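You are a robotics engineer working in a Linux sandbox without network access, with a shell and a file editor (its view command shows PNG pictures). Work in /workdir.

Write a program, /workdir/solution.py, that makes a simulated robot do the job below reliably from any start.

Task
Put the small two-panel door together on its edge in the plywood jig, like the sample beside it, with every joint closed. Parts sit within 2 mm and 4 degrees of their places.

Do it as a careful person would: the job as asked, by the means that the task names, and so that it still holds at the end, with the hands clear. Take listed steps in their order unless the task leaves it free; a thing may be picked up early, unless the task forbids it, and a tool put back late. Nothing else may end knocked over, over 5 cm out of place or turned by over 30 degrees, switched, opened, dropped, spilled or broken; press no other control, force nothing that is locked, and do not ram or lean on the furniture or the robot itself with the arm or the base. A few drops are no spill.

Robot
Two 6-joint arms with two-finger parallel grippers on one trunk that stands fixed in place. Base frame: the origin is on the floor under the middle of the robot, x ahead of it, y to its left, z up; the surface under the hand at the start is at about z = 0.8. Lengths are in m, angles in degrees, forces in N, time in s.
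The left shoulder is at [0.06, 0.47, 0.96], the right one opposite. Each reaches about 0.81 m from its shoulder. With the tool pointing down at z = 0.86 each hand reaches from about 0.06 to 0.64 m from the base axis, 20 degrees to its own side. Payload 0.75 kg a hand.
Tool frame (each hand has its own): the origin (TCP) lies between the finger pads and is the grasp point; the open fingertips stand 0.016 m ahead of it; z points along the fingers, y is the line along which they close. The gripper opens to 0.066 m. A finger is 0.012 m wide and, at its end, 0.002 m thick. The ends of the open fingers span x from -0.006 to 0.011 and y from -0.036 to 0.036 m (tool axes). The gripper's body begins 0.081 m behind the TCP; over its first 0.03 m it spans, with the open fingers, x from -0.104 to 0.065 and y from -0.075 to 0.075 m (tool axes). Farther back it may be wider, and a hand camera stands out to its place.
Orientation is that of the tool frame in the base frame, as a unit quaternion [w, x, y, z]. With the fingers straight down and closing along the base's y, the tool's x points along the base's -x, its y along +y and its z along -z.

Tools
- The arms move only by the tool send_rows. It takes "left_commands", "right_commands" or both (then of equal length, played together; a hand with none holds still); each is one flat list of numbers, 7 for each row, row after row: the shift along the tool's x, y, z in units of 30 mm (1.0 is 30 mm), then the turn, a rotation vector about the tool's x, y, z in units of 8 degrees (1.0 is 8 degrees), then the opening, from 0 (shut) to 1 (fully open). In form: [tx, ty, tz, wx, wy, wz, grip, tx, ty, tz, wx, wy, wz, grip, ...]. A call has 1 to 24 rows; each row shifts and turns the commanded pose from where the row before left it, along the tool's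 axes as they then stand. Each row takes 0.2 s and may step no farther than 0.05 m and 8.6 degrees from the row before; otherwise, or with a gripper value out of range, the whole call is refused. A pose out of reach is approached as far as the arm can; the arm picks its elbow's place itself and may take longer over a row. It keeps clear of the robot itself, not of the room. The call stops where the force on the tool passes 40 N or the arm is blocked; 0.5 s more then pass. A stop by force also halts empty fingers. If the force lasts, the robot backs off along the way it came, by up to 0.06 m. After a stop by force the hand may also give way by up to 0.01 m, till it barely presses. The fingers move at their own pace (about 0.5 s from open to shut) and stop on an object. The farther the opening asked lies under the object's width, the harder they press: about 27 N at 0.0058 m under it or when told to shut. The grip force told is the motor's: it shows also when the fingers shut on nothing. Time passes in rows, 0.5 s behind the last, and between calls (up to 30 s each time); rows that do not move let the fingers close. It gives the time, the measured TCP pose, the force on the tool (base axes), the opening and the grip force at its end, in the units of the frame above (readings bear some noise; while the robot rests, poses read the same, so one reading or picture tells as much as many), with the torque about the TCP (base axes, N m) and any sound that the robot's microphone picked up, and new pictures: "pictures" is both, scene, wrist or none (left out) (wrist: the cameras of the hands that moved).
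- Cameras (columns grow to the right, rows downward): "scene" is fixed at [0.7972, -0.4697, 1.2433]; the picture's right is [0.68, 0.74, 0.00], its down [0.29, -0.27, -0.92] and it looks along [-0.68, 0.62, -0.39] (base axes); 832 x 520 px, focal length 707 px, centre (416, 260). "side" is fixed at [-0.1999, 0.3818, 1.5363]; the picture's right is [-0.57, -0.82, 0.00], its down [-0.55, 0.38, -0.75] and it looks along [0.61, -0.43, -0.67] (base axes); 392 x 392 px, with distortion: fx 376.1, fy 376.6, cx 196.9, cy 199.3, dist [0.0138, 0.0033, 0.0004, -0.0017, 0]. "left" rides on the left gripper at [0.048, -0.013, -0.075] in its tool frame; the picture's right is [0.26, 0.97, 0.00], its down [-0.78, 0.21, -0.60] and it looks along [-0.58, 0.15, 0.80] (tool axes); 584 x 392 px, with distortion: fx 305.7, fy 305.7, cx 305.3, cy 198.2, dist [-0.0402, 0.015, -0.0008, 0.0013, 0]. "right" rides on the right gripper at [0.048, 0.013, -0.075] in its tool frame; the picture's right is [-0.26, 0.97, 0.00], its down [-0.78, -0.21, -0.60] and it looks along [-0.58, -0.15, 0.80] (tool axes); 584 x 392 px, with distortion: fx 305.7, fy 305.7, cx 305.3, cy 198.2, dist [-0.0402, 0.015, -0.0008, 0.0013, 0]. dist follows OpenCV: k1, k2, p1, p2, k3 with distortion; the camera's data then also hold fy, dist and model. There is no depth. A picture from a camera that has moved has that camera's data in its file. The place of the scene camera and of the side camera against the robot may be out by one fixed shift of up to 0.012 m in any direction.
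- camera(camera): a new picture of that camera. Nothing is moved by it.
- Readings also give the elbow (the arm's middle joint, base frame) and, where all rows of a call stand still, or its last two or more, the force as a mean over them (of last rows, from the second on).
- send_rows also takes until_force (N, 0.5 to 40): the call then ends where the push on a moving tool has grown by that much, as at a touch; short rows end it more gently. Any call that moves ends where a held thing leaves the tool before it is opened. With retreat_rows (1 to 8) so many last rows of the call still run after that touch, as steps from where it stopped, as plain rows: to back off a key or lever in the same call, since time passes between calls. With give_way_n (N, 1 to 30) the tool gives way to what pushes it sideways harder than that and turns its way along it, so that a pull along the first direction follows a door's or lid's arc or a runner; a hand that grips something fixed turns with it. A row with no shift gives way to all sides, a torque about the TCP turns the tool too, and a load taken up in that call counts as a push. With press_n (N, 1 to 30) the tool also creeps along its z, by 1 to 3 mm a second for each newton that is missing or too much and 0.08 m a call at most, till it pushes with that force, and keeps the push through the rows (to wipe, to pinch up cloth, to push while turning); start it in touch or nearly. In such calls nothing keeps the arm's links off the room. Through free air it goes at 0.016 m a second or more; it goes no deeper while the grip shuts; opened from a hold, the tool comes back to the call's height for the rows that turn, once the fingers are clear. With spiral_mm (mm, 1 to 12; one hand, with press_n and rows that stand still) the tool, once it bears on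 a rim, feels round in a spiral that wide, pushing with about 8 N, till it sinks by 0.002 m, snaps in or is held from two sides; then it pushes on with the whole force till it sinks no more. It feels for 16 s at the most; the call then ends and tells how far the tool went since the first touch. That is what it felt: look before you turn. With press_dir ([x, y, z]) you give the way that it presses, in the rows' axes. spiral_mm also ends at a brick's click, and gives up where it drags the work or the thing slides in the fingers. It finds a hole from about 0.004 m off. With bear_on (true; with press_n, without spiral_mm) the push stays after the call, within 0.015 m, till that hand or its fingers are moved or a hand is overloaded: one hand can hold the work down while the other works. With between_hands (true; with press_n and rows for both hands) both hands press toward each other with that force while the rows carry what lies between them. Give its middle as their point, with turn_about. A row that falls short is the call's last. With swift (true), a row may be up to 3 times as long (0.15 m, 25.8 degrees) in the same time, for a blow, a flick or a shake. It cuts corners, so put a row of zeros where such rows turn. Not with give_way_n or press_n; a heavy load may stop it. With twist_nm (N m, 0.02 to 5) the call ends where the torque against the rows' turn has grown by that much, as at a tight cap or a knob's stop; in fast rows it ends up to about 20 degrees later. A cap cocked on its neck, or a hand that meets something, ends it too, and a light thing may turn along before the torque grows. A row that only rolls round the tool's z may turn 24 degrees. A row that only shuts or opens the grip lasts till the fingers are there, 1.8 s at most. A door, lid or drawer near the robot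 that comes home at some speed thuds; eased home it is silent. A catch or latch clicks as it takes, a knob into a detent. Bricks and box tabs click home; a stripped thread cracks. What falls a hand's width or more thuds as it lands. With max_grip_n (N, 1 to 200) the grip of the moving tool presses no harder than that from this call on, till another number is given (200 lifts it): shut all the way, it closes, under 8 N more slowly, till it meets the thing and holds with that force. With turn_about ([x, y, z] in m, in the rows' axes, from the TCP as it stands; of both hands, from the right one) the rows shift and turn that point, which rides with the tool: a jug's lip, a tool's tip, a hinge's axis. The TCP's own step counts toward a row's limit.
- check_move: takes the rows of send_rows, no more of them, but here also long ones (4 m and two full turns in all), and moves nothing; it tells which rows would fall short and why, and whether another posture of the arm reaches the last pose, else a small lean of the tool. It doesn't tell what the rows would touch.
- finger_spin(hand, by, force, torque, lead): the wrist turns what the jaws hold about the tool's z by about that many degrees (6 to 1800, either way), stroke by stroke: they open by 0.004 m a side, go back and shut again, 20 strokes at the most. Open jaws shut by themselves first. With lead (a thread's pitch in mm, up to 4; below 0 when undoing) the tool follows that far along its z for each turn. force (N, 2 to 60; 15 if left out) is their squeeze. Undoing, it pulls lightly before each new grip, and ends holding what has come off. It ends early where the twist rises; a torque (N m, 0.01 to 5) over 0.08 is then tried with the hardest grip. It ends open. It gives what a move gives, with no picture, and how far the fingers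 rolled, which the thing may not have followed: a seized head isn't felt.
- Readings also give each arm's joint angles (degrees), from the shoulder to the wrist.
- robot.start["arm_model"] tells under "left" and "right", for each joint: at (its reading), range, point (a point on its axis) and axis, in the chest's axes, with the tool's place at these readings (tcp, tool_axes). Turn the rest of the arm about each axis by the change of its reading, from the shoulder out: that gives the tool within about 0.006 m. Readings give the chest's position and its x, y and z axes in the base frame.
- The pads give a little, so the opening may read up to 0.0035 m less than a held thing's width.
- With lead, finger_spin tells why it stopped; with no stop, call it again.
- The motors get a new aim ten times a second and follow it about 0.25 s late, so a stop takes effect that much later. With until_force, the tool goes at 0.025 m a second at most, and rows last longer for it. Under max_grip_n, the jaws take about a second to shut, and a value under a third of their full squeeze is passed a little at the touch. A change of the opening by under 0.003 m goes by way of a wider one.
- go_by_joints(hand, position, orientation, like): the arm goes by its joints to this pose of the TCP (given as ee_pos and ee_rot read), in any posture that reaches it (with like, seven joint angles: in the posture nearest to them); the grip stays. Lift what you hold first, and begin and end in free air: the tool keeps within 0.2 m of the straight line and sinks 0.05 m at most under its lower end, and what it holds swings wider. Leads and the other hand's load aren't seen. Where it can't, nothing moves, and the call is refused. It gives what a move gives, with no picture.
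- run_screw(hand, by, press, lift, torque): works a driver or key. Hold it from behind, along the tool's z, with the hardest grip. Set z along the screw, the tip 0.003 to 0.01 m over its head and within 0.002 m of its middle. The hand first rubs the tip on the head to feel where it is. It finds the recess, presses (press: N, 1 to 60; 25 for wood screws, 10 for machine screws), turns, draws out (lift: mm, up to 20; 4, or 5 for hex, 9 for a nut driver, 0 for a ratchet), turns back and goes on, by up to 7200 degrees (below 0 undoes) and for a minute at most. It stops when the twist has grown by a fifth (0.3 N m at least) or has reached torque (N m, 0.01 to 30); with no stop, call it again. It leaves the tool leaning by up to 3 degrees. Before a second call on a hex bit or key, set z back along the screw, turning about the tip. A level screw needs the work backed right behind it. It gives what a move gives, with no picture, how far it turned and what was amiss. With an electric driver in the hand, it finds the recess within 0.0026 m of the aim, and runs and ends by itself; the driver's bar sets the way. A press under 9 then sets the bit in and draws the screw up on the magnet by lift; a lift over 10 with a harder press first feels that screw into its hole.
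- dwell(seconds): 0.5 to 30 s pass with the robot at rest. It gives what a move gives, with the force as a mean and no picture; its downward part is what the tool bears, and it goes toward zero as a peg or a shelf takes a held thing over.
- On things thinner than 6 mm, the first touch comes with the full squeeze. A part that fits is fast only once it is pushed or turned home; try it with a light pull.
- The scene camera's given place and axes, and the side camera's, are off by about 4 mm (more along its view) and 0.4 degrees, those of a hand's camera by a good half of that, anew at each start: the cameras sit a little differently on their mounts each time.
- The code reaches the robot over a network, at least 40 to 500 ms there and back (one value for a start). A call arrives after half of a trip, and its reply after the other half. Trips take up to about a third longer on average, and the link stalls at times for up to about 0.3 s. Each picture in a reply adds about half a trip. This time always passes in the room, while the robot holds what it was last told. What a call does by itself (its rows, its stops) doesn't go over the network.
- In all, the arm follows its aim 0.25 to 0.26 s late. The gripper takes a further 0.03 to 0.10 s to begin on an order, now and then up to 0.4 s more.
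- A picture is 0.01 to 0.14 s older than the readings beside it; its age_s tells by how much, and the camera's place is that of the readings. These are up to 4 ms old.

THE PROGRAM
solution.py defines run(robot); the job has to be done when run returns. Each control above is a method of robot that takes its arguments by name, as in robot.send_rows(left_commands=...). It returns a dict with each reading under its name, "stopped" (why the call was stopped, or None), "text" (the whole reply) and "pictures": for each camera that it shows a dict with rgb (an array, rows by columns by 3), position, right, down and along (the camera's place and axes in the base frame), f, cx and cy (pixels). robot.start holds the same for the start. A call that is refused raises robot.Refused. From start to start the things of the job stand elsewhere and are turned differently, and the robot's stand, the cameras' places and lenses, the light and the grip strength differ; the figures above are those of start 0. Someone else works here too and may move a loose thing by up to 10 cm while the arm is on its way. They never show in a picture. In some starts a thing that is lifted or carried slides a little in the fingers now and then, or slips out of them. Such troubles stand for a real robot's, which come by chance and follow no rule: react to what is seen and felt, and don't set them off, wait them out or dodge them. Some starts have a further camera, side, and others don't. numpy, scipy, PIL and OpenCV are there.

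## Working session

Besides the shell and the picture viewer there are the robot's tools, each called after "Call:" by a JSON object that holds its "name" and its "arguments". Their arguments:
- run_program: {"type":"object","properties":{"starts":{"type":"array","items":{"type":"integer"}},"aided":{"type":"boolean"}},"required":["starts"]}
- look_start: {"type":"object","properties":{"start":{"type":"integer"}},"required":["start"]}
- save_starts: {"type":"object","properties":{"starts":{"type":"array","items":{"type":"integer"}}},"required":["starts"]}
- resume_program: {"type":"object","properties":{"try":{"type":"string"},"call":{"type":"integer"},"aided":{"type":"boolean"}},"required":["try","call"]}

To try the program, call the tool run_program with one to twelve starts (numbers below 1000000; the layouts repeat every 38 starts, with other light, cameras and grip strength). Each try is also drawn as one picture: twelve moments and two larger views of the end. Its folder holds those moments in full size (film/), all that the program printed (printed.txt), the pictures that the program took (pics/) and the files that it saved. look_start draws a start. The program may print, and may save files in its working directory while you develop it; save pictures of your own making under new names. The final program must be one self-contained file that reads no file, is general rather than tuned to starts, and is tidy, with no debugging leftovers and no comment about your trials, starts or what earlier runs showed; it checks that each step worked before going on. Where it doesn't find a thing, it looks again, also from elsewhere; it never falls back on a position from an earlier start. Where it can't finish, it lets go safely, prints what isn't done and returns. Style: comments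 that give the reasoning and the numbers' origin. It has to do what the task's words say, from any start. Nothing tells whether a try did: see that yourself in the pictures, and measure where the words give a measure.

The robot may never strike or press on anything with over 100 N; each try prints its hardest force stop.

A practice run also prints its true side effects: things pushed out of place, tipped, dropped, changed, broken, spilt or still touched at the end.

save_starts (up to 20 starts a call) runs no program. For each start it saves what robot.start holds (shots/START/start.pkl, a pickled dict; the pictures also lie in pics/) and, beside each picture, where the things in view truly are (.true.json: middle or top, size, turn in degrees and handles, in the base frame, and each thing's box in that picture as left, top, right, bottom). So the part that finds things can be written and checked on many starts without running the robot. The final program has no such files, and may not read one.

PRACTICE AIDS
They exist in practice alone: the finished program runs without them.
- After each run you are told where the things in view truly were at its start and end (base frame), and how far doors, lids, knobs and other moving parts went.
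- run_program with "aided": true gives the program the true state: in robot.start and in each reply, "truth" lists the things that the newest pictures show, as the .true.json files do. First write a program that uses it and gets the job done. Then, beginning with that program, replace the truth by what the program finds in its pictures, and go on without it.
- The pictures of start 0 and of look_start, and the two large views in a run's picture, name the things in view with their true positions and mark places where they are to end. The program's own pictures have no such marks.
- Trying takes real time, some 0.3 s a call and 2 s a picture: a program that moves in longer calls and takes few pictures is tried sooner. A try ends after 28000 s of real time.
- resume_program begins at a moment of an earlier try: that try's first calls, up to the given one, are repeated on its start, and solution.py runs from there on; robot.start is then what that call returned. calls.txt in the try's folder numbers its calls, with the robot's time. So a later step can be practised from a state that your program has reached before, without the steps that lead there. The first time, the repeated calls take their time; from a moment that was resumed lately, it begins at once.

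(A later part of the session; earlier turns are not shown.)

```bash
cd /workdir; cat src/p8_grasp.py
```

```text
# --------------------------------------------------------------------------------------
# Choosing grasps
# --------------------------------------------------------------------------------------

# The fingers close in towards their tips, so the pads bear mainly on this patch.
PINCH = np.array([2.5, 0, 10]) * MM
PAD = np.array([(x, 0, z) for x in (-2, 2.5, 7) for z in (1, 6, 10, 14)]) * MM
# A hand comes and goes this far along its fingers, each of them this far off the part.
APPROACH, PLAY = 35 * MM, 4.5 * MM
# Enough to get a part out of its rack and over what lies on the bench.
LIFT = 45 * MM

# Tool poses in a part's axes, the part's width there, and a cost for a poor hold.
Grasps = collections.namedtuple("Grasps", "poses widths costs")


def joined(groups):
    return Grasps(*map(np.concatenate, zip(*groups)))


def pinches(shape, places, step):
    """Grasps all round the closing axis, `step` degrees apart, at places (block, axis, x, y, z in mm)."""
    angles = np.arange(0, 360, step)[:, None] * DEG
    groups = []
    for block, axis, *points in places:
        half, closing = shape.bulk[block, 1], np.eye(3)[axis]
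        for point, side in itertools.product(np.array(list(itertools.product(*points))) * MM, (closing, -closing)):
            across = np.roll(closing, 1)
            R = rot(angles * closing) @ np.c_[across, side, np.cross(across, side)]
            T = pose(R, point - R @ PINCH)
            borne = (np.abs(apply(T, PAD)) < half).all(-1).mean(-1)
            fingers, housing = (distance(apply(inverse(T), shape.skin), [(boxes, np.eye(4))]).min(-1)
                                for boxes in (gripper_boxes(2 * (half[axis] + MM)), HOUSING))
            # The part's weight turns it in the fingers the more, the farther off they hold.
            lever_cost = (np.linalg.norm(point) / (50 * MM)) ** 2 * (2 if shape is STILE else 0.3)
            good = (borne > 0.24) & (fingers > 0) & (housing > 7 * MM)
            costs = 3 * (1 - borne) ** 2 + lever_cost + np.exp(1 - housing / (7 * MM))
            groups.append((T[good], np.full(good.sum(), 2 * half[axis]), costs[good]))
    return joined(groups)


def either_way(*lengths):
    return sorted({sign * length for length in lengths for sign in (1, -1)})


@functools.cache
def grasps(shape):
    """The ways to carry a part. A stile is so long that it has to be held near its middle."""
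    ends = either_way(0, 20, 34, 43)
    if shape is STILE:
        places = [(0, 1, either_way(0, 10, 25, 45), [0], either_way(5, 11)),
                  (0, 2, either_way(0, 30), either_way(2), [0])]
    elif shape is PANEL:
        places = [(1, 1, either_way(0, 12, 24), [0], either_way(0, 30, 39))]
    else:
        places = [(0, 0, [0], either_way(0, 3, 6), ends), (0, 1, either_way(0, 10), [0], ends),
                  (1, 0, [0], [0], either_way(61))]
    return pinches(shape, places, 7.5)


@functools.cache
def nips(shape):
    """Holds that are only good for dragging, but get at a part which lies close to something.

    They are shallow; and one finger may come down close beside the part, with the hand leaning
    away from that side, since the fingers' backs are wedges.
    """
    if shape is STILE:
        along = either_way(0, 45, 90, 112, 124)
        places = [(0, 1, along, [0], either_way(11, 17)), (0, 2, along, either_way(2, 8), [0])]
    else:
        along = either_way(0, 43)
        places = [(0, 0, [0], either_way(8), along), (0, 1, either_way(16), [0], along),
                  (1, 0, [0], either_way(2, 4.5), either_way(63))]
    poses, widths, costs = pinches(shape, places, 15)
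    variants = [(poses, widths, 0.3 * costs)]
    for side, lean in itertools.product((1, -1), (0, 8)):
        tip = np.outer(widths / 2 + PLAY, side * EY) + FINGER[0, 0] * EZ
        change = moved(turn_about(tip, -side * lean * DEG * EX), -side * 2.5 * MM * EY)
        variants.append((poses @ change, widths, 0.3 * costs + 1 + 0.1 * lean))
    return joined(variants)


@functools.cache
def slants():
    """Holds on the edge of a fallen panel, with the hand up to 30 degrees steeper than that lies.

    The edge then needs 0.3 mm more room between the fingers for each degree.
    """
    square = pinches(PANEL, [(1, 1, either_way(0, 15), [0], either_way(39)),
                             (1, 1, either_way(28), [0], either_way(0, 20))], 22.5)
    inward = (square.poses[:, :3, 2] * unit(square.poses[:, :3, 3])).sum(1) < -0.8
    poses, widths, costs = (values[inward] for values in square)
    return joined((poses @ turn_about(PINCH, slant * DEG * EX), widths + 0.3 * MM * abs(slant), costs + abs(slant) / 10)
                  for slant in either_way(10, 20, 30))


def posture_cost(Q):
    """Grows as the joints near the ends of their ranges; infinite beyond."""
    free = leeway(Q)
    return np.where(free > 0, np.exp(-np.abs(free) / (8 * DEG)) + 0.3 * Q[..., 3] ** 2, np.inf)


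def reach_cost(cell, arm, part, tool, widths, rise, lenient=0):
    """The cost of holding the part with these tool poses, by the joints' and the hand's room.

    The hand has to come and go along its fingers, and to move the part upright by `rise`.
    """
    if not len(tool):
        return np.zeros(0)
    way = arm.reading_for(np.stack([tool, backed(tool, APPROACH), moved(tool, rise * EZ)], 1))
    cost = np.minimum(posture_cost(way), np.where(leeway(way) > -lenient * DEG, 3, np.inf)).max(1)
    cost[np.ptp(way, axis=1).max(1) > 50 * DEG] = np.inf
    obstacles, room = cell.obstacles(part), np.full(len(tool), -np.inf)
    near = np.concatenate([apply(thing.T, thing.shape.skin) for thing in cell.parts + cell.fixtures
                           if thing is not part])
    near = near[((near > tool[:, :3, 3].min(0) - 0.13) & (near < tool[:, :3, 3].max(0) + 0.13)).all(1)]
    for width in np.unique(widths):
        k = np.flatnonzero(np.isfinite(cost) & (widths == width))
        # The fingertips may all but touch things; the rest of the hand keeps well off. Shut on
        # a panel, they are nearer together than the rails beside it are thick.
        tips = np.minimum(*[distance(apply(tool[k], finger_points(gap)), obstacles).min(-1) * weight
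                            for gap, weight in ((width + 2 * PLAY, 1), (width, 2))])
        k, tips = k[tips > -lenient * MM], tips[tips > -lenient * MM]
        body = arm.clearance(way[k], HOUSING_SKIN, obstacles).min(-1) - 7 * MM
        k, tips, body = (values[body > -lenient * MM] for values in (k, tips, body))
        outline = [(gripper_boxes(width + 2 * PLAY), np.eye(4))]
        room[k] = np.minimum(tips, distance(apply(inverse(tool[k]), near), outline, 15 * MM).min(-1, initial=1))
        cost[k] += 3 * np.exp(-room[k].clip(-3 * MM) / (2 * MM)) + 2 * np.exp(-body / (8 * MM))
    return np.where(room > -lenient * MM, cost, np.inf)


def holding_costs(cell, arm, part, choice, rise, lenient, shift=0):
    """The cost of each of these grasps where the part lies, or would lie after that shift."""
    return choice.costs + reach_cost(cell, arm, part, moved(part.T, shift) @ choice.poses, choice.widths, rise, lenient)


def in_reach(cell, part, lenient=0, shift=0):
    return any(np.isfinite(holding_costs(cell, arm, part, grasps(part.kind), LIFT, lenient, shift)).any()
               for arm in cell.arms)


def apart_cost(given, given_width, taking):
    """The cost of each grasp of `taking` beside the other hand's, as that stays and as it goes."""
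    cost = np.zeros(len(taking.poses))
    giver = [(gripper_boxes(given_width + 2 * PLAY), backed(given, back)) for back in (0, APPROACH)]
    for width in np.unique(taking.widths):
        T = taking.poses[taking.widths == width]
        points = np.r_[gripper_points(width + 2 * PLAY), [[0, 0, -0.25]]]
        room = distance(np.concatenate([apply(backed(T, back), points) for back in (0, APPROACH)], 1), giver).min(1)
        cost[taking.widths == width] = np.where(room > 8 * MM, 4 * np.exp(-room / (12 * MM)), np.inf)
    # Hands that come from the same side would have their forearms cross.
    return cost + np.where(taking.poses[:, :3, 2] @ given[:3, 2] < 0.4, 0, np.inf)


def cheapest(costs, count):
    k = np.argsort(costs)[:count]
    return k[np.isfinite(costs[k])]


def some(choice, costs, count, rng):
    """Up to `count` of the cheaper grasps, with these costs; chance keeps them varied."""
    k = cheapest(costs + rng.uniform(0, 1, len(costs)), count)
    return Grasps(choice.poses[k], choice.widths[k], costs[k])


def free_poses(cell, count):
    """Random poses for a part in the free air between the arms, over the bench."""
    x = cell.fixtures[0].T[0, 3]
    return pose(Rotation.random(count, cell.rng).as_matrix(),
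                cell.rng.uniform((x - 0.13, -0.2, 0.93), (x + 0.01, 0.15, 1.1), (count, 3)))


def resting_place(cell, arm, part, G, width):
    """A free patch of the bench for a stile or rail in the grasp G: cost, tool pose and part's pose.

    A part that is held askew is let go leaning, with one edge on the bench.
    """
    count, rng, corners = 2500, cell.rng, part.shape.corners
    faces = CUBE[np.abs(CUBE[:, 2, part.shape.half.argmax()]) < 0.5]
    lying = cell.fixtures[0].T @ pose(
        rot(rng.uniform(0, 2 * np.pi, (count, 1)) * EZ) @ faces[rng.integers(len(faces), size=count)],
        rng.uniform((-0.45, -0.06, 0), (0.2, 0.17, 0), (count, 3)))
    lying = moved(lying, (BENCH - apply(lying, corners)[..., 2].min(1))[:, None] * EZ)
    room = np.minimum(distance(apply(lying, part.shape.skin), cell.obstacles(part)[1:]).min(1),
                      cell.inland(apply(lying, corners)).min(1))
    lying, room = np.repeat(lying[room > 12 * MM], 3, 0), np.repeat(room[room > 12 * MM], 3)
    if not len(lying):
        return np.inf, None, None
    leaning = nudge(lying, rng.normal(size=(len(room), 6)) * [0, 0, 0, 1, 1, 0] * rng.choice([0, 8, 20], (len(room), 1)) * DEG)
    drop = BENCH - apply(leaning, corners)[..., 2].min(1)
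    tool = moved(leaning, drop[:, None] * EZ) @ G
    # The hand has to get at it there with the door standing, too.
    with cell.keeping_off(SAMPLE.bulk):
        cost = reach_cost(cell, arm, part, tool, np.full(len(room), width), 40 * MM)
    cost += 4 * np.exp(-room / (20 * MM)) + drop / (4 * MM) + 3 * np.linalg.norm(lying[:, :2, 3] - (0.33, -0.1), axis=1)
    return cost.min(), tool[cost.argmin()], lying[cost.argmin()]


def drag_plan(cell, part):
    """How to draw a stile or rail to where a hand can take it up, else None."""
    choice, rng = nips(part.kind), cell.rng
    # A finger whose back grazes something just wedges the part aside.
    holds = {arm: some(choice, holding_costs(cell, arm, part, choice, 0, 3), 300, rng) for arm in cell.arms}
    shifts = rng.normal(size=(600, 3)) * [1, 1, 0] * rng.choice([0.015, 0.04, 0.1], (600, 1))
    X = apply(moved(part.T, np.linspace(0, 1, 12)[:, None, None] * shifts), part.shape.skin)
    room = np.minimum(distance(X, cell.obstacles(part)[1:], 0.1), 3 * cell.inland(X)).min(-1)
    # The way is no tighter than its start, short, and ends as far from everything as may be.
    rank = 0.2 * np.linalg.norm(shifts, axis=1) - room[-1] + rng.uniform(0, 0.1, len(shifts)) * room[-1].max()
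    shifts = shifts[cheapest(np.where(room.min(0) > min(room[0, 0] - MM, 5 * MM), rank, np.inf), 25)]
    for lenient in (0,) if in_reach(cell, part, 2) else (0, 2):
        for shift, (arm, hold) in itertools.product(shifts, holds.items()):
            cost = np.max([holding_costs(cell, arm, part, hold, 2 * MM, 3, share * shift) for share in (0, 0.2, 0.6, 1)], 0)
            if np.isfinite(cost).any() and in_reach(cell, part, lenient, shift):
                return arm, part, hold.poses[cost.argmin()], hold.widths[cost.argmin()], shift
    return None


def seesaws(part, rng):
    """A flat panel rests on its raised field; pressed on a tongue, its far edge rises by 3 cm.

    For each tongue: how the panel turns, and poses of shut fingers on it, in the panel's axes.
    """
    tongue, field = PANEL.bulk[:, 1]
    up, tip = EY * np.sign(part.T[2, 1]), np.array([PINCH[0], 0, FINGER[0, 0]])
    for out in (EX, -EX, EZ, -EZ) if abs(part.T[2, 1]) > np.cos(6 * DEG) else ():
        along = np.cross(up, out)
        turn = turn_about(out * field - up * field, along * np.arctan2(field[1] - tongue[1], abs((tongue - field) @ out)))
        # The fingers lean away from the panel, with their tips 4 mm within its edge.
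        lean = rng.uniform(5, 55, (200, 1)) * along + rng.uniform(-40, 40, (200, 1)) * out
        R = rot(lean * DEG) @ np.c_[along, np.cross(along, up), -up] @ rot(rng.integers(2, size=(200, 1)) * np.pi * EZ)
        yield turn, pose(R, out * (tongue - 4 * MM) + up * tongue - R @ tip)


def prising_plan(cell, part):
    """How to take a fallen panel by a raised edge, if need be with the other hand raising it; else None."""
    plans = []
    for (turn, presses), arm in itertools.product([(np.eye(4), None), *seesaws(part, cell.rng)], cell.arms):
        choice = slants()._replace(poses=turn @ slants().poses)
        choice = some(choice, holding_costs(cell, arm, part, choice, LIFT, 1), 20, cell.rng)
        if presses is None:
            plans += [(cost, arm, part, G, width, None) for G, width, cost in zip(*choice)]
        elif len(choice.costs):
            presses = Grasps(presses, np.zeros(len(presses)), 0)
            for press, _, first in zip(*some(presses, holding_costs(cell, arm.mate, part, presses, APPROACH, 1), 10, cell.rng)):
                costs = first + choice.costs + apart_cost(press, 0, choice)
                plans += [(costs[k], arm, part, inverse(turn) @ choice.poses[k], choice.widths[k], (press, turn))
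                          for k in cheapest(costs, 1)]
    return min(plans, key=lambda plan: plan[0])[1:] if plans else None


def meeting(cell, giver, part, G):
    """Joint readings of the giver at which its mate can take the part with the grasp G."""
    taker, T = giver.mate, free_poses(cell, 12000)
    held = inverse(part.local)
    ways = [arm.reading_for(np.stack([T @ grasp, T @ backed(grasp, APPROACH)], 1))
            for arm, grasp in ((giver, held), (taker, G))]
    # Low and away from the jig, a part that slips does the least harm.
    cost = sum(posture_cost(way).max(1) + np.ptp(way, axis=1).max(1) for way in ways) \
        + 8 * T[:, 2, 3] + 8 * T[:, 0, 3] + 0.2 * np.abs(ways[0][:, 0] - giver.q).max(1)
    obstacles = cell.obstacles(part)
    for k in cheapest(cost, 300):
        (give, _), (take, _) = Q = ways[0][k], ways[1][k]
        if giver.clearance(Q[0], giver.points(), obstacles).min() > 25 * MM \
                and taker.clearance(Q[1], gripper_points(OPEN), obstacles).min() > 25 * MM \
                and taker.clearance(take, HOUSING_SKIN, giver.solids(give)) > 15 * MM \
                and giver.clearance(give, HOUSING_SKIN, taker.solids(take)) > 15 * MM:
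            return give
    return None
```

```bash
cd /workdir; cat src/p9_hands.py
```

```text
# --------------------------------------------------------------------------------------
# Taking, handing over, putting in and letting go
# --------------------------------------------------------------------------------------

# Fingers that stand closer than half the thinnest part hold nothing.
EMPTY = 2.5 * MM
# The pads give, so the gap may read this much under the width of what they hold.
GIVE = 3.5 * MM


def slips(part):
    """How a part moves in the fingers: it slides along the pads, and above all it pivots."""
    pivot = np.r_[np.cross(EY, part.local[:3, 3] - PINCH), EY] * 3 * DEG
    return np.r_[np.diag(np.r_[MM, 0.3 * MM, MM, np.full(3, 0.7 * DEG)]), [pivot]]


def see_load(cell, arm, views, size=1.0):
    part = arm.load
    if arm.gap < EMPTY:
        raise Setback(f"the {part.name} has slipped out of the {arm.side} hand")
    if arm.gap > arm.width - GIVE:
        return cell.track(part, views, slips(part) * size, or_colour=True)
    # It has slid so far that the fingers have closed on a tongue or a tenon.
    found = cell.track(part, views, slips(part) * 8)
    arm.width = arm.gap if found else arm.width
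    return found


def close_on(cell, arm, part, G, width):
    """Brings the hand before the part, sees that it is there, and takes hold of it."""
    giver = arm.mate if arm.mate.load is part else None
    before, obstacles = backed(part.T @ G, APPROACH), cell.obstacles() + arm.mate.solids()
    # The wider the fingers stand, the more of the part the hand's camera sees between them.
    arm.opening = next((gap for gap in np.linspace(OPEN, width + 2 * PLAY, 4)
                        if distance(apply(before, finger_points(gap)), obstacles).min() > 8 * MM),
                       width + 2 * PLAY)
    views = cell.views(cell.travel(arm, arm.reading_for(before), pictures="both"))
    if not (see_load(cell, giver, views) if giver else cell.still_there(part, views)):
        raise Setback(f"the {part.name} is not where it was")
    weigh_grooves(cell, part, views)
    goal = part.T @ G
    if np.linalg.norm(step_to(arm.T, backed(goal, APPROACH))[:3]) > 15 * MM:
        raise Setback(f"the {part.name} has moved")
    arm.set_fingers(width + 2 * PLAY)
    arm.slide(backed(goal, 0.8 * APPROACH), goal, pace=8 * MM)
    # Off the middle, one finger would shove the part before the other meets it.
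    if (np.abs(step_to(arm.T, goal)[:3] @ goal[:3, :3]) > np.array([2.5, 1.5, 2]) * MM).any():
        arm.slide(goal)
    trace("grasp", part, arm.side, step_to(arm.T, goal)[:3] @ goal[:3, :3] * 1000, goal[:3, 2], apply(G, PINCH[None]) * 1000, width * 1000)
    arm.set_fingers(0)
    # A panel that is taken at a slant may swing into line at once.
    thickness = min(width, 2 * PANEL.half[1]) if part.shape is PANEL else width
    if not thickness - GIVE < arm.gap < width + 3 * MM:
        let_go(arm)
        if not giver:
            cell.lose(part)
        raise Setback(f"the {arm.side} hand missed the {part.name}")
    part.attach(arm.tool)
    part.fade(1, slips(part))
    arm.load, arm.width = part, thickness


def let_go(arm):
    """Opens the fingers a little, and draws them back the way they came."""
    if arm.load and arm.load.parent is arm.tool:
        arm.load.attach(None)
    arm.load = None
    if arm.opening == 0:
        arm.set_fingers(arm.gap + 2 * PLAY + MM)
    arm.slide(backed(arm.T, APPROACH), pace=8 * MM)


def lower_and_let_go(arm):
    """Goes straight down until the arm is held up, and lets go there. A step presses with 5 N."""
    for _ in range(30):
        height = arm.T[2, 3]
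        arm.slide(moved(arm.T, -12 * MM * EZ), pace=6 * MM, free=False)
        if arm.T[2, 3] > height - 6 * MM:
            break
    let_go(arm)


def pick_up(cell, arm, part, G, width, rise):
    cell.park(arm.mate)
    close_on(cell, arm, part, G, width)
    views = cell.views(arm.slide(moved(arm.T, rise * EZ), pictures="both"))
    found = see_load(cell, arm, views)
    # A part that hangs in the fingers no one knows how is not carried about. One that has
    # come out of a slot has had no room to turn.
    if arm.gap < width - GIVE or not (found or part.snug):
        lower_and_let_go(arm)
        if part.snug:
            cell.lose(part)
        raise Setback(f"the {part.name} did not come up as it should")
    weigh_grooves(cell, part, views if found else [])
    part.snug = False


def show_side(cell, arm, side):
    """Turns one of the load's narrow sides to the scene camera, and looks for a groove in it."""
    part, view = arm.load, cell.view("scene", cell.robot.start["pictures"]["scene"])
    marks, T, eye = groove_marks(part, side)[0], free_poses(cell, 8000), view.T[:3, 3]
    X, Q = apply(T, marks), arm.reading_for(T @ inverse(part.local))
    facing = (unit(X.mean(1) - T[:, :3, 3]) * unit(eye - X.mean(1))).sum(1)
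    cost = np.where((facing > 0.7) & (np.abs(view.project(X) / view.size - 0.5) < 0.47).all((1, 2)),
                    posture_cost(Q) + 0.5 * np.abs(Q - arm.q).max(1) + 8 * T[:, 2, 3], np.inf)
    cell.park(arm.mate)
    for k in cheapest(cost, 100):
        if arm.clearance(Q[k], arm.points(), cell.obstacles(part)) > 25 * MM \
                and in_sight(eye, X[k], cell.obstacles(part) + arm.solids(Q[k]) + arm.mate.solids()).mean() > 0.5:
            views = cell.views(cell.travel(arm, Q[k], pictures="both"))
            if see_load(cell, arm, views):
                weigh_grooves(cell, part, views)
            return


def hand_over(cell, giver, taking):
    """Passes the load to the other hand, which takes one of the grasps `taking`."""
    part, taker = giver.load, giver.mate
    for k in cheapest(taking.costs + apart_cost(inverse(part.local), giver.width, taking), 12):
        place = meeting(cell, giver, part, taking.poses[k])
        if place is not None:
            break
    else:
        raise Setback(f"the hands find no way to pass the {part.name}")
    cell.park(taker)
    cell.travel(giver, place)
    close_on(cell, taker, part, taking.poses[k], taking.widths[k])
    let_go(giver)
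    cell.park(giver)
    see_load(cell, taker, cell.look(taker))


def leave(cell, arm, lying):
    """Lets the load go, and sees that it has come to lie at about that pose."""
    part = arm.load
    let_go(arm)
    part.put(lying, spread(1, 1))
    if not cell.track(part, cell.look(arm), spread(2, 2)):
        raise Setback(f"the {part.name} is not where it was put down")


def put_down(cell, arm, goal, lying):
    cell.park(arm.mate)
    cell.travel(arm, arm.reading_for(moved(goal, 40 * MM * EZ)))
    arm.slide(moved(goal, -2 * MM * EZ), pace=8 * MM, free=False)
    leave(cell, arm, lying)


def drag(cell, arm, part, G, width, shift):
    trace("plan", "drag", part, arm.side, shift * 1000)
    cell.park(arm.mate)
    close_on(cell, arm, part, G, width)
    lying = moved(part.T, shift)
    arm.slide(*[moved(arm.T, share * shift + 2 * MM * EZ) for share in (0.1, 1)], pace=6 * MM, free=False)
    leave(cell, arm, lying)


def prise_up(cell, arm, part, G, width, seesaw):
    trace("plan", "prise", part, arm.side, width * 1000, seesaw is not None, (part.T @ G)[:3, 2])
    other = arm.mate
    cell.park(arm if seesaw else other)
    if seesaw:
        (press, turn), other.opening = seesaw, 0
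        above = other.reading_for(moved(part.T @ press, APPROACH * EZ))
        if not cell.still_there(part, cell.views(cell.travel(other, above, pictures="both"))):
            raise Setback("the panel is not where it was")
        # It takes 4 N to tip the panel; 24 mm too far make about 9 N.
        other.slide(moved(part.T @ press, 8 * MM * EZ))
        other.slide(moved(part.T @ press, -24 * MM * EZ), pace=4 * MM, free=False)
        trace("pressed", step_to(part.T @ press, other.T)[:3] * 1000)
        part.put(part.T @ turn, spread(1, 1))
    close_on(cell, arm, part, G, width)
    if seesaw:
        other.slide(moved(other.T, APPROACH * EZ))
        cell.park(other)
    views = cell.views(arm.slide(moved(arm.T, LIFT * EZ), pace=6 * MM, pictures="both"))
    part.local = turn_about(PINCH, np.cross(part.local[:3, 1], EY) * np.sign(part.local[1, 1])) @ part.local
    trace("prised", arm.gap * 1000)
    if not see_load(cell, arm, views, 2):
        lower_and_let_go(arm)
        raise Setback("the panel did not come up as it should")


def rescue(cell, part):
    """For a part that no hand can take as it lies: a step that helps, ready to be called, else None."""
    act, make_plan = (prise_up, prising_plan) if part.kind is PANEL else (drag, drag_plan)
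    plan = None if in_reach(cell, part) else make_plan(cell, part)
    return plan and functools.partial(act, cell, *plan)


def withdraw(cell):
    """After a setback, gets bare fingers back from what they are at, and a load up out of it."""
    for arm in cell.arms:
        if arm.load and arm.gap < EMPTY:
            cell.lose(arm.load)
            arm.load = None
    for arm in sorted(cell.arms, key=lambda arm: arm.load is not None):
        obstacles = cell.obstacles(arm.load) + arm.mate.solids()
        with contextlib.suppress(Setback):
            if arm.load:
                rises = np.arange(16)[:, None] * 10 * MM * EZ
                free = distance(apply(moved(arm.T, rises), arm.points()), obstacles).min(1) > 4 * MM
                arm.slide(moved(arm.T, rises[free.argmax()] + 10 * MM * EZ))
            elif arm.clearance(arm.q, arm.points(), obstacles) < 10 * MM:
                let_go(arm)


class Insertion:
    """Puts the load into its place, which has half a millimetre of play and a small lead-in.

    The joints stick and slip by a millimetre or so. So the part is lined up just above each
    opening until it happens to be right, and then lowered by the shoulder alone: the other
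    joints stay stuck, and the part lands where it was aimed.
    """

    def __init__(self, cell, arm, seat, goal, neighbours):
        self.cell, self.arm, self.part, self.lookers = cell, arm, arm.load, [arm]
        self.seat, self.goal, self.neighbours = seat, goal, neighbours
        # The two lower corners, which have to find the openings.
        half = self.part.shape.half
        self.tips = np.array([[x, 0, -np.sign(goal()[2, 2]) * half[2]] for x in (-seat.span, seat.span)])

    def offsets(self):
        """Where the tips are against their final places."""
        return apply(self.part.T, self.tips) - apply(self.goal(), self.tips)

    def height(self):
        return self.offsets()[:, 2].mean()

    def tool_at(self, height, shift=0):
        return moved(self.goal(), height * EZ + shift) @ inverse(self.part.local)

    def see(self, size=1.0):
        views = self.cell.look(*self.lookers)
        for part in self.neighbours:
            self.cell.track(part, views, spread(0.15, 0.2))
        found = see_load(self.cell, self.arm, views, size)
        trace("see", self.part, self.offsets().ravel() * 1000, self.doubt() * 1000)
        return found

    def doubt(self):
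        """How well the tips' sideways place against the jig is known."""
        J = np.array([(self.part.jacobian(at) - self.cell.fixtures[0].jacobian(at))[:2]
                      for at in apply(self.part.T, self.tips)]).reshape(4, -1)
        return np.sqrt(np.diag(J @ self.cell.belief.P @ J.T).max())

    def call_observer(self):
        """Has the other hand look on, from where this one will not come.

        A panel shows its pose best face on and whole; any other part is watched from
        close by, and from across the scene camera's line of sight.
        """
        cell, arm, part, observer = self.cell, self.arm, self.part, self.arm.mate
        if part.shape is PANEL:
            target, near, best = part.T[:3, 3], 0.2, part.T[:3, 1]
        else:
            target, near = apply(part.T, self.tips).mean(0), 0.15
            best = unit(np.cross(target - cell.scene.T[:3, 3], EZ))
        later = [solid for back in (0, APPROACH) for solid in arm.solids(arm.reading_for(backed(self.tool_at(0), back)))]
        Q = cell.viewpoints(observer, target, near, 0.33, 30 * MM)
        Q = Q[observer.clearance(Q, gripper_points(OPEN), later) > 30 * MM][:150]
        marks = np.r_[apply(part.T, part.shape.core), apply(part.T, part.shape.corners)]
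        solids, worth = cell.solids(part) + arm.solids(), []
        for tool in observer.pose_at(Q):
            camera = tool @ observer.camera.local
            eye, local = camera[:3, 3], apply(inverse(camera), marks)
            seen = (np.abs(local[:, :2]) < local[:, 2:] * [0.85, 0.55]).all(1) \
                & in_sight(eye, marks, solids + [(gripper_boxes(OPEN), tool)])
            worth.append(seen.mean() ** 2 * (0.4 + abs(unit(eye - target) @ best)) / np.linalg.norm(eye - target))
        for k in np.argsort(worth)[:-4:-1]:
            if (path := cell.route(observer, Q[k], 25 * MM)) is not None:
                observer.follow(path)
                self.lookers = [arm, observer]
                trace("observer", worth[k], len(Q), (observer.camera.T[:3, 3] - target) * 1000)
                return

    def enter(self, level, shift):
        """Lines the tips up over the opening at that height, and tries whether they go in."""
        arm = self.arm
        shoulder = arm.base.T[:3, 3]
        swing = np.cross(arm.base.T[:3, :3] @ links(arm.q + arm.joints.offsets)[3][1],
                         apply(self.goal(), self.tips).mean(0) + level * EZ - shoulder)
        drift = swing / -swing[2] * [1, 1, 0]
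        for tolerance in np.array([0.6, 0.7, 0.9, 1.2, np.inf]) * MM:
            offsets = self.offsets()
            above = offsets[:, 2:] - level
            miss = np.abs(offsets + drift * (above + MM) - shift)[:, :2].max()
            if miss < tolerance and (tolerance == np.inf or above.max() < 9 * MM):
                break
            arm.slide(self.tool_at(level + 4.5 * MM, shift - drift * 5.5 * MM), pace=6 * MM)
        # Eight millimetres too far make about 4 N, too little to turn the part in the fingers.
        arm.follow([arm.q + np.eye(6)[1] * (above.mean() + 8 * MM) / -swing[2]], 4 * MM, free=False)
        trace("peck", self.part, level * 1000, tolerance * 1000, miss * 1000, above.ravel() * 1000, (self.height() - level) * 1000)
        return self.height() < level - 2.5 * MM

    def push_home(self):
        """Lowers the part in steps that press with 10 N at most, and jiggles it where it catches."""
        arm, stalls = self.arm, 0
        for _ in range(12):
            target = max(self.height() - 22 * MM, -5 * MM)
            arm.slide(self.tool_at(target), pace=5 * MM, free=False)
            if self.height() > max(target + 7 * MM, 2 * MM):
                stalls += 1
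                target = self.height() - 8 * MM
                sways = [way * size * (1.5 + stalls) * MM for way in (EX, EY) for size in (1, -1)]
                arm.slide(*[self.tool_at(target, sway) for sway in sways + [0]], pace=4 * MM, free=False)
            trace("push", self.part, target * 1000, self.offsets().ravel() * 1000, stalls)
            if self.height() < 2 * MM or stalls > 2:
                break

    def is_in(self, slack):
        """Whether both tips are within `slack` of their depth.

        A stile or rail that catches turns in the fingers, which only pictures show. A panel
        has no room for that, and little of it shows; so for it the arm's word is enough.
        """
        def within(depth):
            return self.offsets()[:, 2].max() < depth and np.abs(self.offsets()[:, :2]).max() < 4 * MM

        return (self.part.shape is PANEL and within(2.5 * MM)) or (self.see() and within(slack))

    def run(self, begun):
        """Ends with the part home and still held. If `begun`, it stands in its seat already."""
        arm, cell, seat, top = self.arm, self.cell, self.seat, self.seat.levels[0]
        cell.park(arm.mate)
        if not begun:
            cell.travel(arm, arm.reading_for(self.tool_at(top + 16 * MM)))
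        if self.part.shape is PANEL:
            self.call_observer()
        jams = 0
        for attempt in range(10):
            found = self.see()
            # Where it doesn't go in, the pictures may mislead; then they are taken from elsewhere.
            if not found or attempt % 3 == 2 or (len(self.lookers) == 1 and self.doubt() > 0.5 * MM):
                self.call_observer()
                if not self.see(0.3 if found else 1):
                    raise Setback(f"the {self.part.name} is not to be made out in the hand")
            # Should the pictures be out by the same amount each time, chance makes up for it.
            shift = cell.rng.normal(size=3) * [1, 1, 0] * 0.15 * MM * min(attempt, 5)
            if (begun and attempt == 0) or all(self.enter(level, shift) for level in seat.levels):
                self.push_home()
                if self.is_in(seat.slack + jams * MM):
                    return
                jams += 1
            arm.slide(moved(arm.T, max(top + 7 * MM - self.offsets()[:, 2].min(), 5 * MM) * EZ), pace=6 * MM)
            if jams > 2:
                break
        # It may be a groove that is not where it was thought to be.
        for part in [self.part] + self.neighbours:
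            part.grooves = part.grooves.clip(-1, 1)
        raise Setback(f"the {self.part.name} does not go in")
```

```bash
cd /workdir; cat src/pa_job.py
```

```text
# --------------------------------------------------------------------------------------
# The job
# --------------------------------------------------------------------------------------

# A part's place in a fixture's axes. Parts go in by stages. `levels` are the heights over the
# place at which the part meets an opening, with tips `span` to either side of its middle.
# A part that is caught somewhere stands 7 mm proud or more; within `slack` it is home.
Seat = collections.namedtuple("Seat", "name stage kind turn fixture place levels span slack")
*SEATS, FAR_SLOT, NEAR_SLOT = [
    Seat(*head, tuple(np.multiply(place, MM)), tuple(np.multiply(levels, MM)), span * MM, slack * MM)
    for *head, place, levels, span, slack in (
        ("bottom stile", 0, STILE, 0, 0, (0, 0, 29.5), (15.6,), 125, 2.5),
        ("cross rail", 1, CROSS_RAIL, 0, 0, (0, 0, 97), (19,), 9, 3),
        ("left rail", 1, END_RAIL, 3, 0, (112.5, 0, 97), (19,), 9, 3),
        ("right rail", 1, END_RAIL, 0, 0, (-112.5, 0, 97), (19,), 9, 3),
        ("left panel", 2, PANEL, 0, 0, (56, 0, 96.5), (127, 108), 45, 4.5),
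        ("right panel", 2, PANEL, 0, 0, (-56, 0, 96.5), (127, 108), 45, 4.5),
        ("top stile", 3, STILE, 1, 0, (0, 0, 164.6), (19,), 112, 1.5),
        ("racked panel", 0, PANEL, 0, 1, (0, -28, 61.5), (31.8, 19.5), 45, 9),
        ("racked panel", 0, PANEL, 0, 1, (0, 28, 61.5), (31.8, 19.5), 45, 9))]
# What a handover costs in the units of the grasp costs.
HANDOVER = 3.0


def nearest_turn(part, T):
    """Of the turns that leave the part the same, the one that brings the pose T nearest to it."""
    return min(SYMMETRIES.get(part.kind, HALF_TURNS), key=lambda turn: np.linalg.norm(step_to(T @ turn, part.T)[3:]))


def misfit(part, T):
    return step_to(T @ nearest_turn(part, T), part.T)


class Job:
    def __init__(self, robot):
        self.cell, self.seated, self.redone = Cell(robot), {}, collections.Counter()
        self.unsure, self.inspected = True, False
        # How many more times the part in hand is taken to its seat before it is put away.
        self.chances = 0

    # ---- What lies where

    def begin(self):
        cell = self.cell
        set_up(cell)
        kinds = [("stile", STILE_BLANK)] * 2 + [("rail", RAIL_BLANK)] * 3
        cell.lost = [Thing(cell.belief, name, blank, np.eye(4), spread(0, 0)) for name, blank in kinds]
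        # The panels are looked for in the two slots of their rack first.
        for slot in (FAR_SLOT, NEAR_SLOT):
            cell.parts.append(Thing(cell.belief, "panel", PANEL, np.eye(4), spread(0, 0)))
            self.assume_in(cell.parts[-1], slot, np.eye(4))

    def take_stock(self, plan):
        """Looks things over: checks the known parts, searches for the others, reviews the seats."""
        cell = self.cell
        views = survey(cell, plan)
        for part in list(cell.parts):
            if not cell.still_there(part, views):
                cell.lose(part)
        # A part that slips as it is lifted or put in mostly falls back into its slot.
        for seat in self.open_seats() + [FAR_SLOT, NEAR_SLOT]:
            for part in [part for part in cell.lost if part.name in seat.name][:1]:
                self.assume_in(part, seat, np.eye(4))
                part.fade(1, spread(1.5, 1.5))
                confirm(cell, part, views)
        find_parts(cell, views)
        if cell.lost:
            views += survey(cell, outskirts(cell))
            find_parts(cell, views)
        for part in cell.parts:
            weigh_grooves(cell, part, views)
        sort_parts(cell)
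        self.seated = {seat: part for seat, part in self.seated.items()
                       if part in cell.parts and part.snug and self.is_begun(part, seat)}
        # Nothing is built on a missing bottom stile, and the top one goes on last.
        if SEATS[0] not in self.seated:
            self.seated = {}
        elif len(self.seated) < len(SEATS) or not self.will_do(self.seated[SEATS[-1]], SEATS[-1]):
            self.seated.pop(SEATS[-1], None)
        trace("stock", cell.parts, cell.lost, [seat.name for seat in self.seated])

    def place_of(self, seat):
        """The seat's pose; the door stands where the bottom stile has come to lie in the jig."""
        base = self.cell.fixtures[seat.fixture].T
        if seat.stage and SEATS[0] in self.seated:
            play = np.array([MM, MM, 0, 0, 0, 0.45 * DEG])
            base = nudge(base, misfit(self.seated[SEATS[0]], self.place_of(SEATS[0])).clip(-play, play))
        return base @ pose(p=seat.place) @ HALF_TURNS[seat.turn]

    def assume_in(self, part, seat, turn):
        """Takes the part to stand in the seat, give or take its play, until pictures say more."""
        fixture = self.cell.fixtures[seat.fixture]
        part.put(inverse(fixture.T) @ self.place_of(seat) @ turn, spread(0.5, 0.4), fixture)
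        part.attach(None)
        part.snug = True

    def is_begun(self, part, seat):
        """Whether the part stands in the seat, if proud or leaning as far as the jig lets it."""
        step = np.abs(misfit(part, self.place_of(seat)))
        return part.kind is seat.kind and step[:2].max() < 4 * MM + 0.13 * seat.place[2] \
            and step[2] < 10 * MM and step[3:].max() < 10 * DEG

    def is_home(self, part, seat):
        step = misfit(part, self.place_of(seat))
        proud = step[2] + abs(step[3:] @ self.place_of(seat)[:3, 1]) * seat.span
        return max(proud, *np.abs(step[:2]) - 0.5 * MM) < seat.slack and np.abs(step[3:]).max() < 4 * DEG

    def will_do(self, part, seat):
        """A part that still isn't home after two more goes is left so."""
        return self.is_home(part, seat) or (self.redone[seat] >= 2 and self.is_begun(part, seat))

    def open_seats(self):
        empty = [seat for seat in SEATS if seat not in self.seated]
        return [seat for seat in empty if seat.stage == empty[0].stage]

    def loose_parts(self):
        return [part for part in self.cell.parts if part not in self.seated.values()]

    def in_the_way(self, part, T, rise, margin):
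        """The loose parts that the part would come near on its way up from the pose T."""
        swept = [(part.shape.bulk, moved(T, height * EZ)) for height in np.arange(5 * MM, rise, 8 * MM)]
        return [other for other in self.loose_parts() if other is not part
                and distance(apply(other.T, other.shape.skin), swept).min() < margin]

    # ---- Choosing what to do

    def lift_for(self, part):
        """Enough to get the part out of whatever it stands in."""
        x, y, _ = np.abs(apply(inverse(self.cell.fixtures[0].T), part.T[None, :3, 3])[0])
        return 135 * MM if part.shape is PANEL and x < 0.13 and y < 0.02 else LIFT

    def taking_costs(self, arm, part, lenient):
        return holding_costs(self.cell, arm, part, grasps(part.kind), self.lift_for(part), lenient)

    def cornered(self, parts):
        """Those of the parts that no hand will get at once the door stands beside them."""
        with self.cell.keeping_off(SAMPLE.bulk), self.cell.without(self.cell.parts):
            return [part for part in parts if not in_reach(self.cell, part)]

    def placing_costs(self, arm, part, seat, choice, lenient=0):
        """For each of the part's like poses in the seat, and each grasp."""
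        return np.array([reach_cost(self.cell, arm, part, self.place_of(seat) @ turn @ choice.poses,
                                    choice.widths, seat.levels[0] + 16 * MM, lenient)
                         for turn in SYMMETRIES[part.kind]])

    def onward(self, arm, part, seats):
        """Grasps for the arm to take the part over with: such as place it, else such as pass it back."""
        choice = grasps(part.kind)
        placing = np.min([self.placing_costs(arm, part, seat, choice).min(0) for seat in seats], 0)
        return joined([some(choice, choice.costs + placing, 200, self.cell.rng),
                       some(choice, choice.costs + 8, 100, self.cell.rng)])

    def best_start(self, part, seat, lenient):
        """The cheapest way to pick the part up for the seat: its cost, the arm and the grasp."""
        choice, best = grasps(part.kind), (np.inf, None, None, None)
        taking = {arm: self.taking_costs(arm, part, lenient) for arm in self.cell.arms}
        for arm, cost in taking.items():
            # Chance keeps a grasp that has failed from being tried over and over.
            cost = cost + self.placing_costs(arm, part, seat, choice).min(0) + self.cell.rng.uniform(0, 0.2, len(cost))
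            if cost.min() < best[0]:
                best = cost.min(), arm, choice.poses[cost.argmin()], choice.widths[cost.argmin()]
        for arm, cost in taking.items():
            if cost.min() + HANDOVER + 0.5 < best[0]:
                onward = self.onward(arm.mate, part, [seat])
                for G, width, first in zip(*some(choice, cost, 14, self.cell.rng)):
                    total = first + HANDOVER + min(20, (onward.costs + apart_cost(G, width, onward)).min())
                    if total < best[0]:
                        best = total, arm, G, width
        return best

    def advance(self, seats):
        """Takes up a part for one of these seats, or one that is or will be in the way."""
        cell, loose, self.chances = self.cell, self.loose_parts(), 2
        pairs = [(seat, part) for seat, part in itertools.product(seats, loose) if part.kind is seat.kind]
        if not pairs:
            raise Setback(f"no {seats[0].name} is to be found")
        for seat, part in pairs:
            if self.is_begun(part, seat):
                return self.settle(part, seat)
        # The bottom stile stands too low to corner anything, so rails may wait for their turn.
        cornered = self.cornered([part for part in loose if not part.snug and (seats[0].stage or part.kind is STILE)])
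        for part in cornered:
            if step := rescue(cell, part):
                return step()
        cornered = [part for part in cornered if in_reach(cell, part, 2)]
        for lenient in (0, 2):
            options = []
            for seat, part in pairs:
                blocking = self.in_the_way(part, part.T, LIFT, -MM) \
                    + self.in_the_way(part, self.place_of(seat), seat.levels[0] + 30 * MM, 3 * MM)
                with cell.without(blocking):
                    cost, *start = self.best_start(part, seat, lenient)
                blocking = blocking or [other for other in cornered if other is not part]
                options.append((cost + 4 * len(blocking), seat, part, start, blocking))
            cost, seat, part, (arm, G, width), blocking = min(options, key=lambda option: option[0])
            trace("plan", seat.name, part, cost, arm and arm.side, blocking, cornered)
            if np.isfinite(cost):
                if blocking:
                    return self.take_away(max(blocking, key=lambda other: other.T[2, 3]))
                return pick_up(cell, arm, part, G, width, self.lift_for(part))
        return self.open_up(part, seat)

    def open_up(self, part, seat):
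        """No hand gets at the part: moves it, or what hinders the hands, even out of a like seat."""
        cell = self.cell
        if step := rescue(cell, part):
            return step()
        others = [other for other in self.loose_parts() if other is not part and not other.snug] \
            + [other for taken, other in self.seated.items() if taken.stage == seat.stage]
        others.sort(key=lambda other: distance(apply(other.T, other.shape.skin), [part.solid], 1).min())
        for count in range(1, len(others) + 1):
            with cell.without(others[:count]):
                helps = in_reach(cell, part, 2) or rescue(cell, part)
            if helps:
                return self.take_away(others[count - 1])
        raise Setback(f"no hand gets at the {part.name}")

    def plain_grasps(self, part, count):
        """The best few ways to take hold of the part, wherever it is to go: cost, arm, grasp, width."""
        for lenient in (0, 2):
            starts = [(cost, arm, G, width) for arm in self.cell.arms for G, width, cost in zip(*some(
                grasps(part.kind), self.taking_costs(arm, part, lenient), count, self.cell.rng))]
            if starts:
                return sorted(starts, key=lambda start: start[0])
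        raise Setback(f"no hand gets at the {part.name}")

    # ---- Doing it

    def take_away(self, part):
        """Picks up a part that is in the way, if possible so that it can be put down as it is held."""
        if step := rescue(self.cell, part):
            return step()
        _, arm, G, width = min(self.plain_grasps(part, 5), key=lambda start: start[0] + min(
            10, resting_place(self.cell, start[1], part, *start[2:])[0]))
        self.seated, self.chances = {seat: other for seat, other in self.seated.items() if other is not part}, 0
        pick_up(self.cell, arm, part, G, width, self.lift_for(part))

    def put_away(self, arm):
        """Lays the load on the bench. A panel goes back into its rack: flat, no hand could take it."""
        cell, part = self.cell, arm.load
        if part.shape is PANEL:
            return self.deliver(arm, [slot for slot in (FAR_SLOT, NEAR_SLOT) if not any(
                self.is_begun(other, slot) for other in cell.parts if other is not part)])
        for _ in range(3):
            cost, *place = resting_place(cell, arm, part, inverse(part.local), arm.width)
            if np.isfinite(cost):
                return put_down(cell, arm, *place)
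            hand_over(cell, arm, grasps(part.kind))
            arm = arm.mate
        raise Setback(f"no place is found for the {part.name}")

    def identify(self, arm):
        """Makes sure which part the load is, and which way round."""
        part = arm.load
        for _ in range(4):
            if part.shape is not part.kind:
                show_side(self.cell, arm, (1, -1)[(np.abs(part.grooves) + self.cell.rng.random(2)).argmin()])
                sort_parts(self.cell)

    def deliver(self, arm, seats):
        """Puts the load into one of these seats, by way of the other hand if need be."""
        part = arm.load
        for _ in range(4):
            held = Grasps(inverse(part.local)[None], np.array([arm.width]), None)
            costs = np.array([self.placing_costs(arm, part, seat, held, lenient=2)[:, 0] for seat in seats])
            trace("deliver", arm.side, [seat.name for seat in seats], costs.ravel())
            if np.isfinite(costs.min()):
                seat, turn = np.unravel_index(costs.argmin(), costs.shape)
                return self.insert(arm, seats[seat], SYMMETRIES[part.kind][turn], begun=False)
            hand_over(self.cell, arm, self.onward(arm.mate, part, seats))
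            arm = arm.mate
        raise Setback(f"no hand can bring the {part.name} to its place")

    def settle(self, part, seat):
        """Takes hold of a part that stands in its seat but isn't home, and eases it home."""
        trace("plan", "settle", seat.name, part)
        if self.will_do(part, seat):
            self.seated[seat], part.snug = part, True
            return
        self.redone[seat] += 1
        _, arm, G, width = self.plain_grasps(part, 1)[0]
        self.cell.park(arm.mate)
        close_on(self.cell, arm, part, G, width)
        self.chances = 1
        self.insert(arm, seat, nearest_turn(part, self.place_of(seat)), begun=True)

    def insert(self, arm, seat, turn, begun):
        cell, part = self.cell, arm.load
        neighbours = [other for below, other in self.seated.items() if below.stage == min(seat.stage - 1, 1)]
        insertion = Insertion(cell, arm, seat, lambda: self.place_of(seat) @ turn, neighbours)
        insertion.run(begun)
        let_go(arm)
        self.assume_in(part, seat, turn)
        if not cell.still_there(part, cell.look(*insertion.lookers)):
            raise Setback(f"the {seat.name} has not stayed in its place")
        if seat in SEATS and self.will_do(part, seat):
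            self.seated[seat] = part
        trace("placed", seat.name, part, seat in self.seated)

    def inspect(self):
        """The top stile lies down on the rails' shoulders only if every joint under it is closed."""
        cell, top = self.cell, self.seated[SEATS[-1]]
        if not (cell.still_there(top, survey(cell, round_the_door(cell))) and self.will_do(top, SEATS[-1])):
            raise Setback("the door is not square and closed")
        self.inspected = True

    def next_step(self):
        """Does whatever is due; gives False when nothing is."""
        cell = self.cell
        holder = next((arm for arm in cell.arms if arm.load), None)
        if holder:
            self.chances -= 1
            sort_parts(cell)
            if self.chances >= 0:
                self.identify(holder)
            seats = [seat for seat in self.open_seats() if seat.kind is holder.load.kind]
            if seats and self.chances >= 0:
                self.deliver(holder, seats)
            else:
                self.put_away(holder)
        elif self.unsure:
            self.take_stock(whole_bench(cell))
            self.unsure = False
        elif self.open_seats():
            self.inspected = False
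            self.advance(self.open_seats())
        elif not self.inspected:
            self.inspect()
        else:
            return False
        return True

    def work(self):
        """A clean job takes 16 steps; a dozen setbacks mean that it will not get done."""
        setbacks = 0
        for _ in range(80):
            try:
                if not self.next_step():
                    return
            except Setback as setback:
                print(f"Setback: {setback}.")
                trace("SETBACK", setback)
                withdraw(self.cell)
                self.unsure, setbacks = True, setbacks + 1
                if setbacks > 12:
                    return

    def finish(self):
        """Leaves the hands empty and clear, and says what is not done."""
        cell = self.cell
        for arm in cell.arms * 2:
            try:
                if arm.load:
                    self.put_away(arm)
            except Setback:
                withdraw(cell)
        for arm in cell.arms:
            with contextlib.suppress(Setback):
                if arm.load:
                    lower_and_let_go(arm)
                cell.park(arm)
        missing = [seat.name for seat in SEATS if seat not in self.seated
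                   or (seat is SEATS[-1] and not self.is_home(self.seated[seat], seat))]
        print(f"Not done; not in place: {', '.join(missing)}." if missing else "The door is together.")


def run(robot):
    job = Job(robot)
    try:
        job.begin()
    except Setback as setback:
        print(f"Nothing is done: {setback}.")
        return
    job.work()
    job.finish()
```

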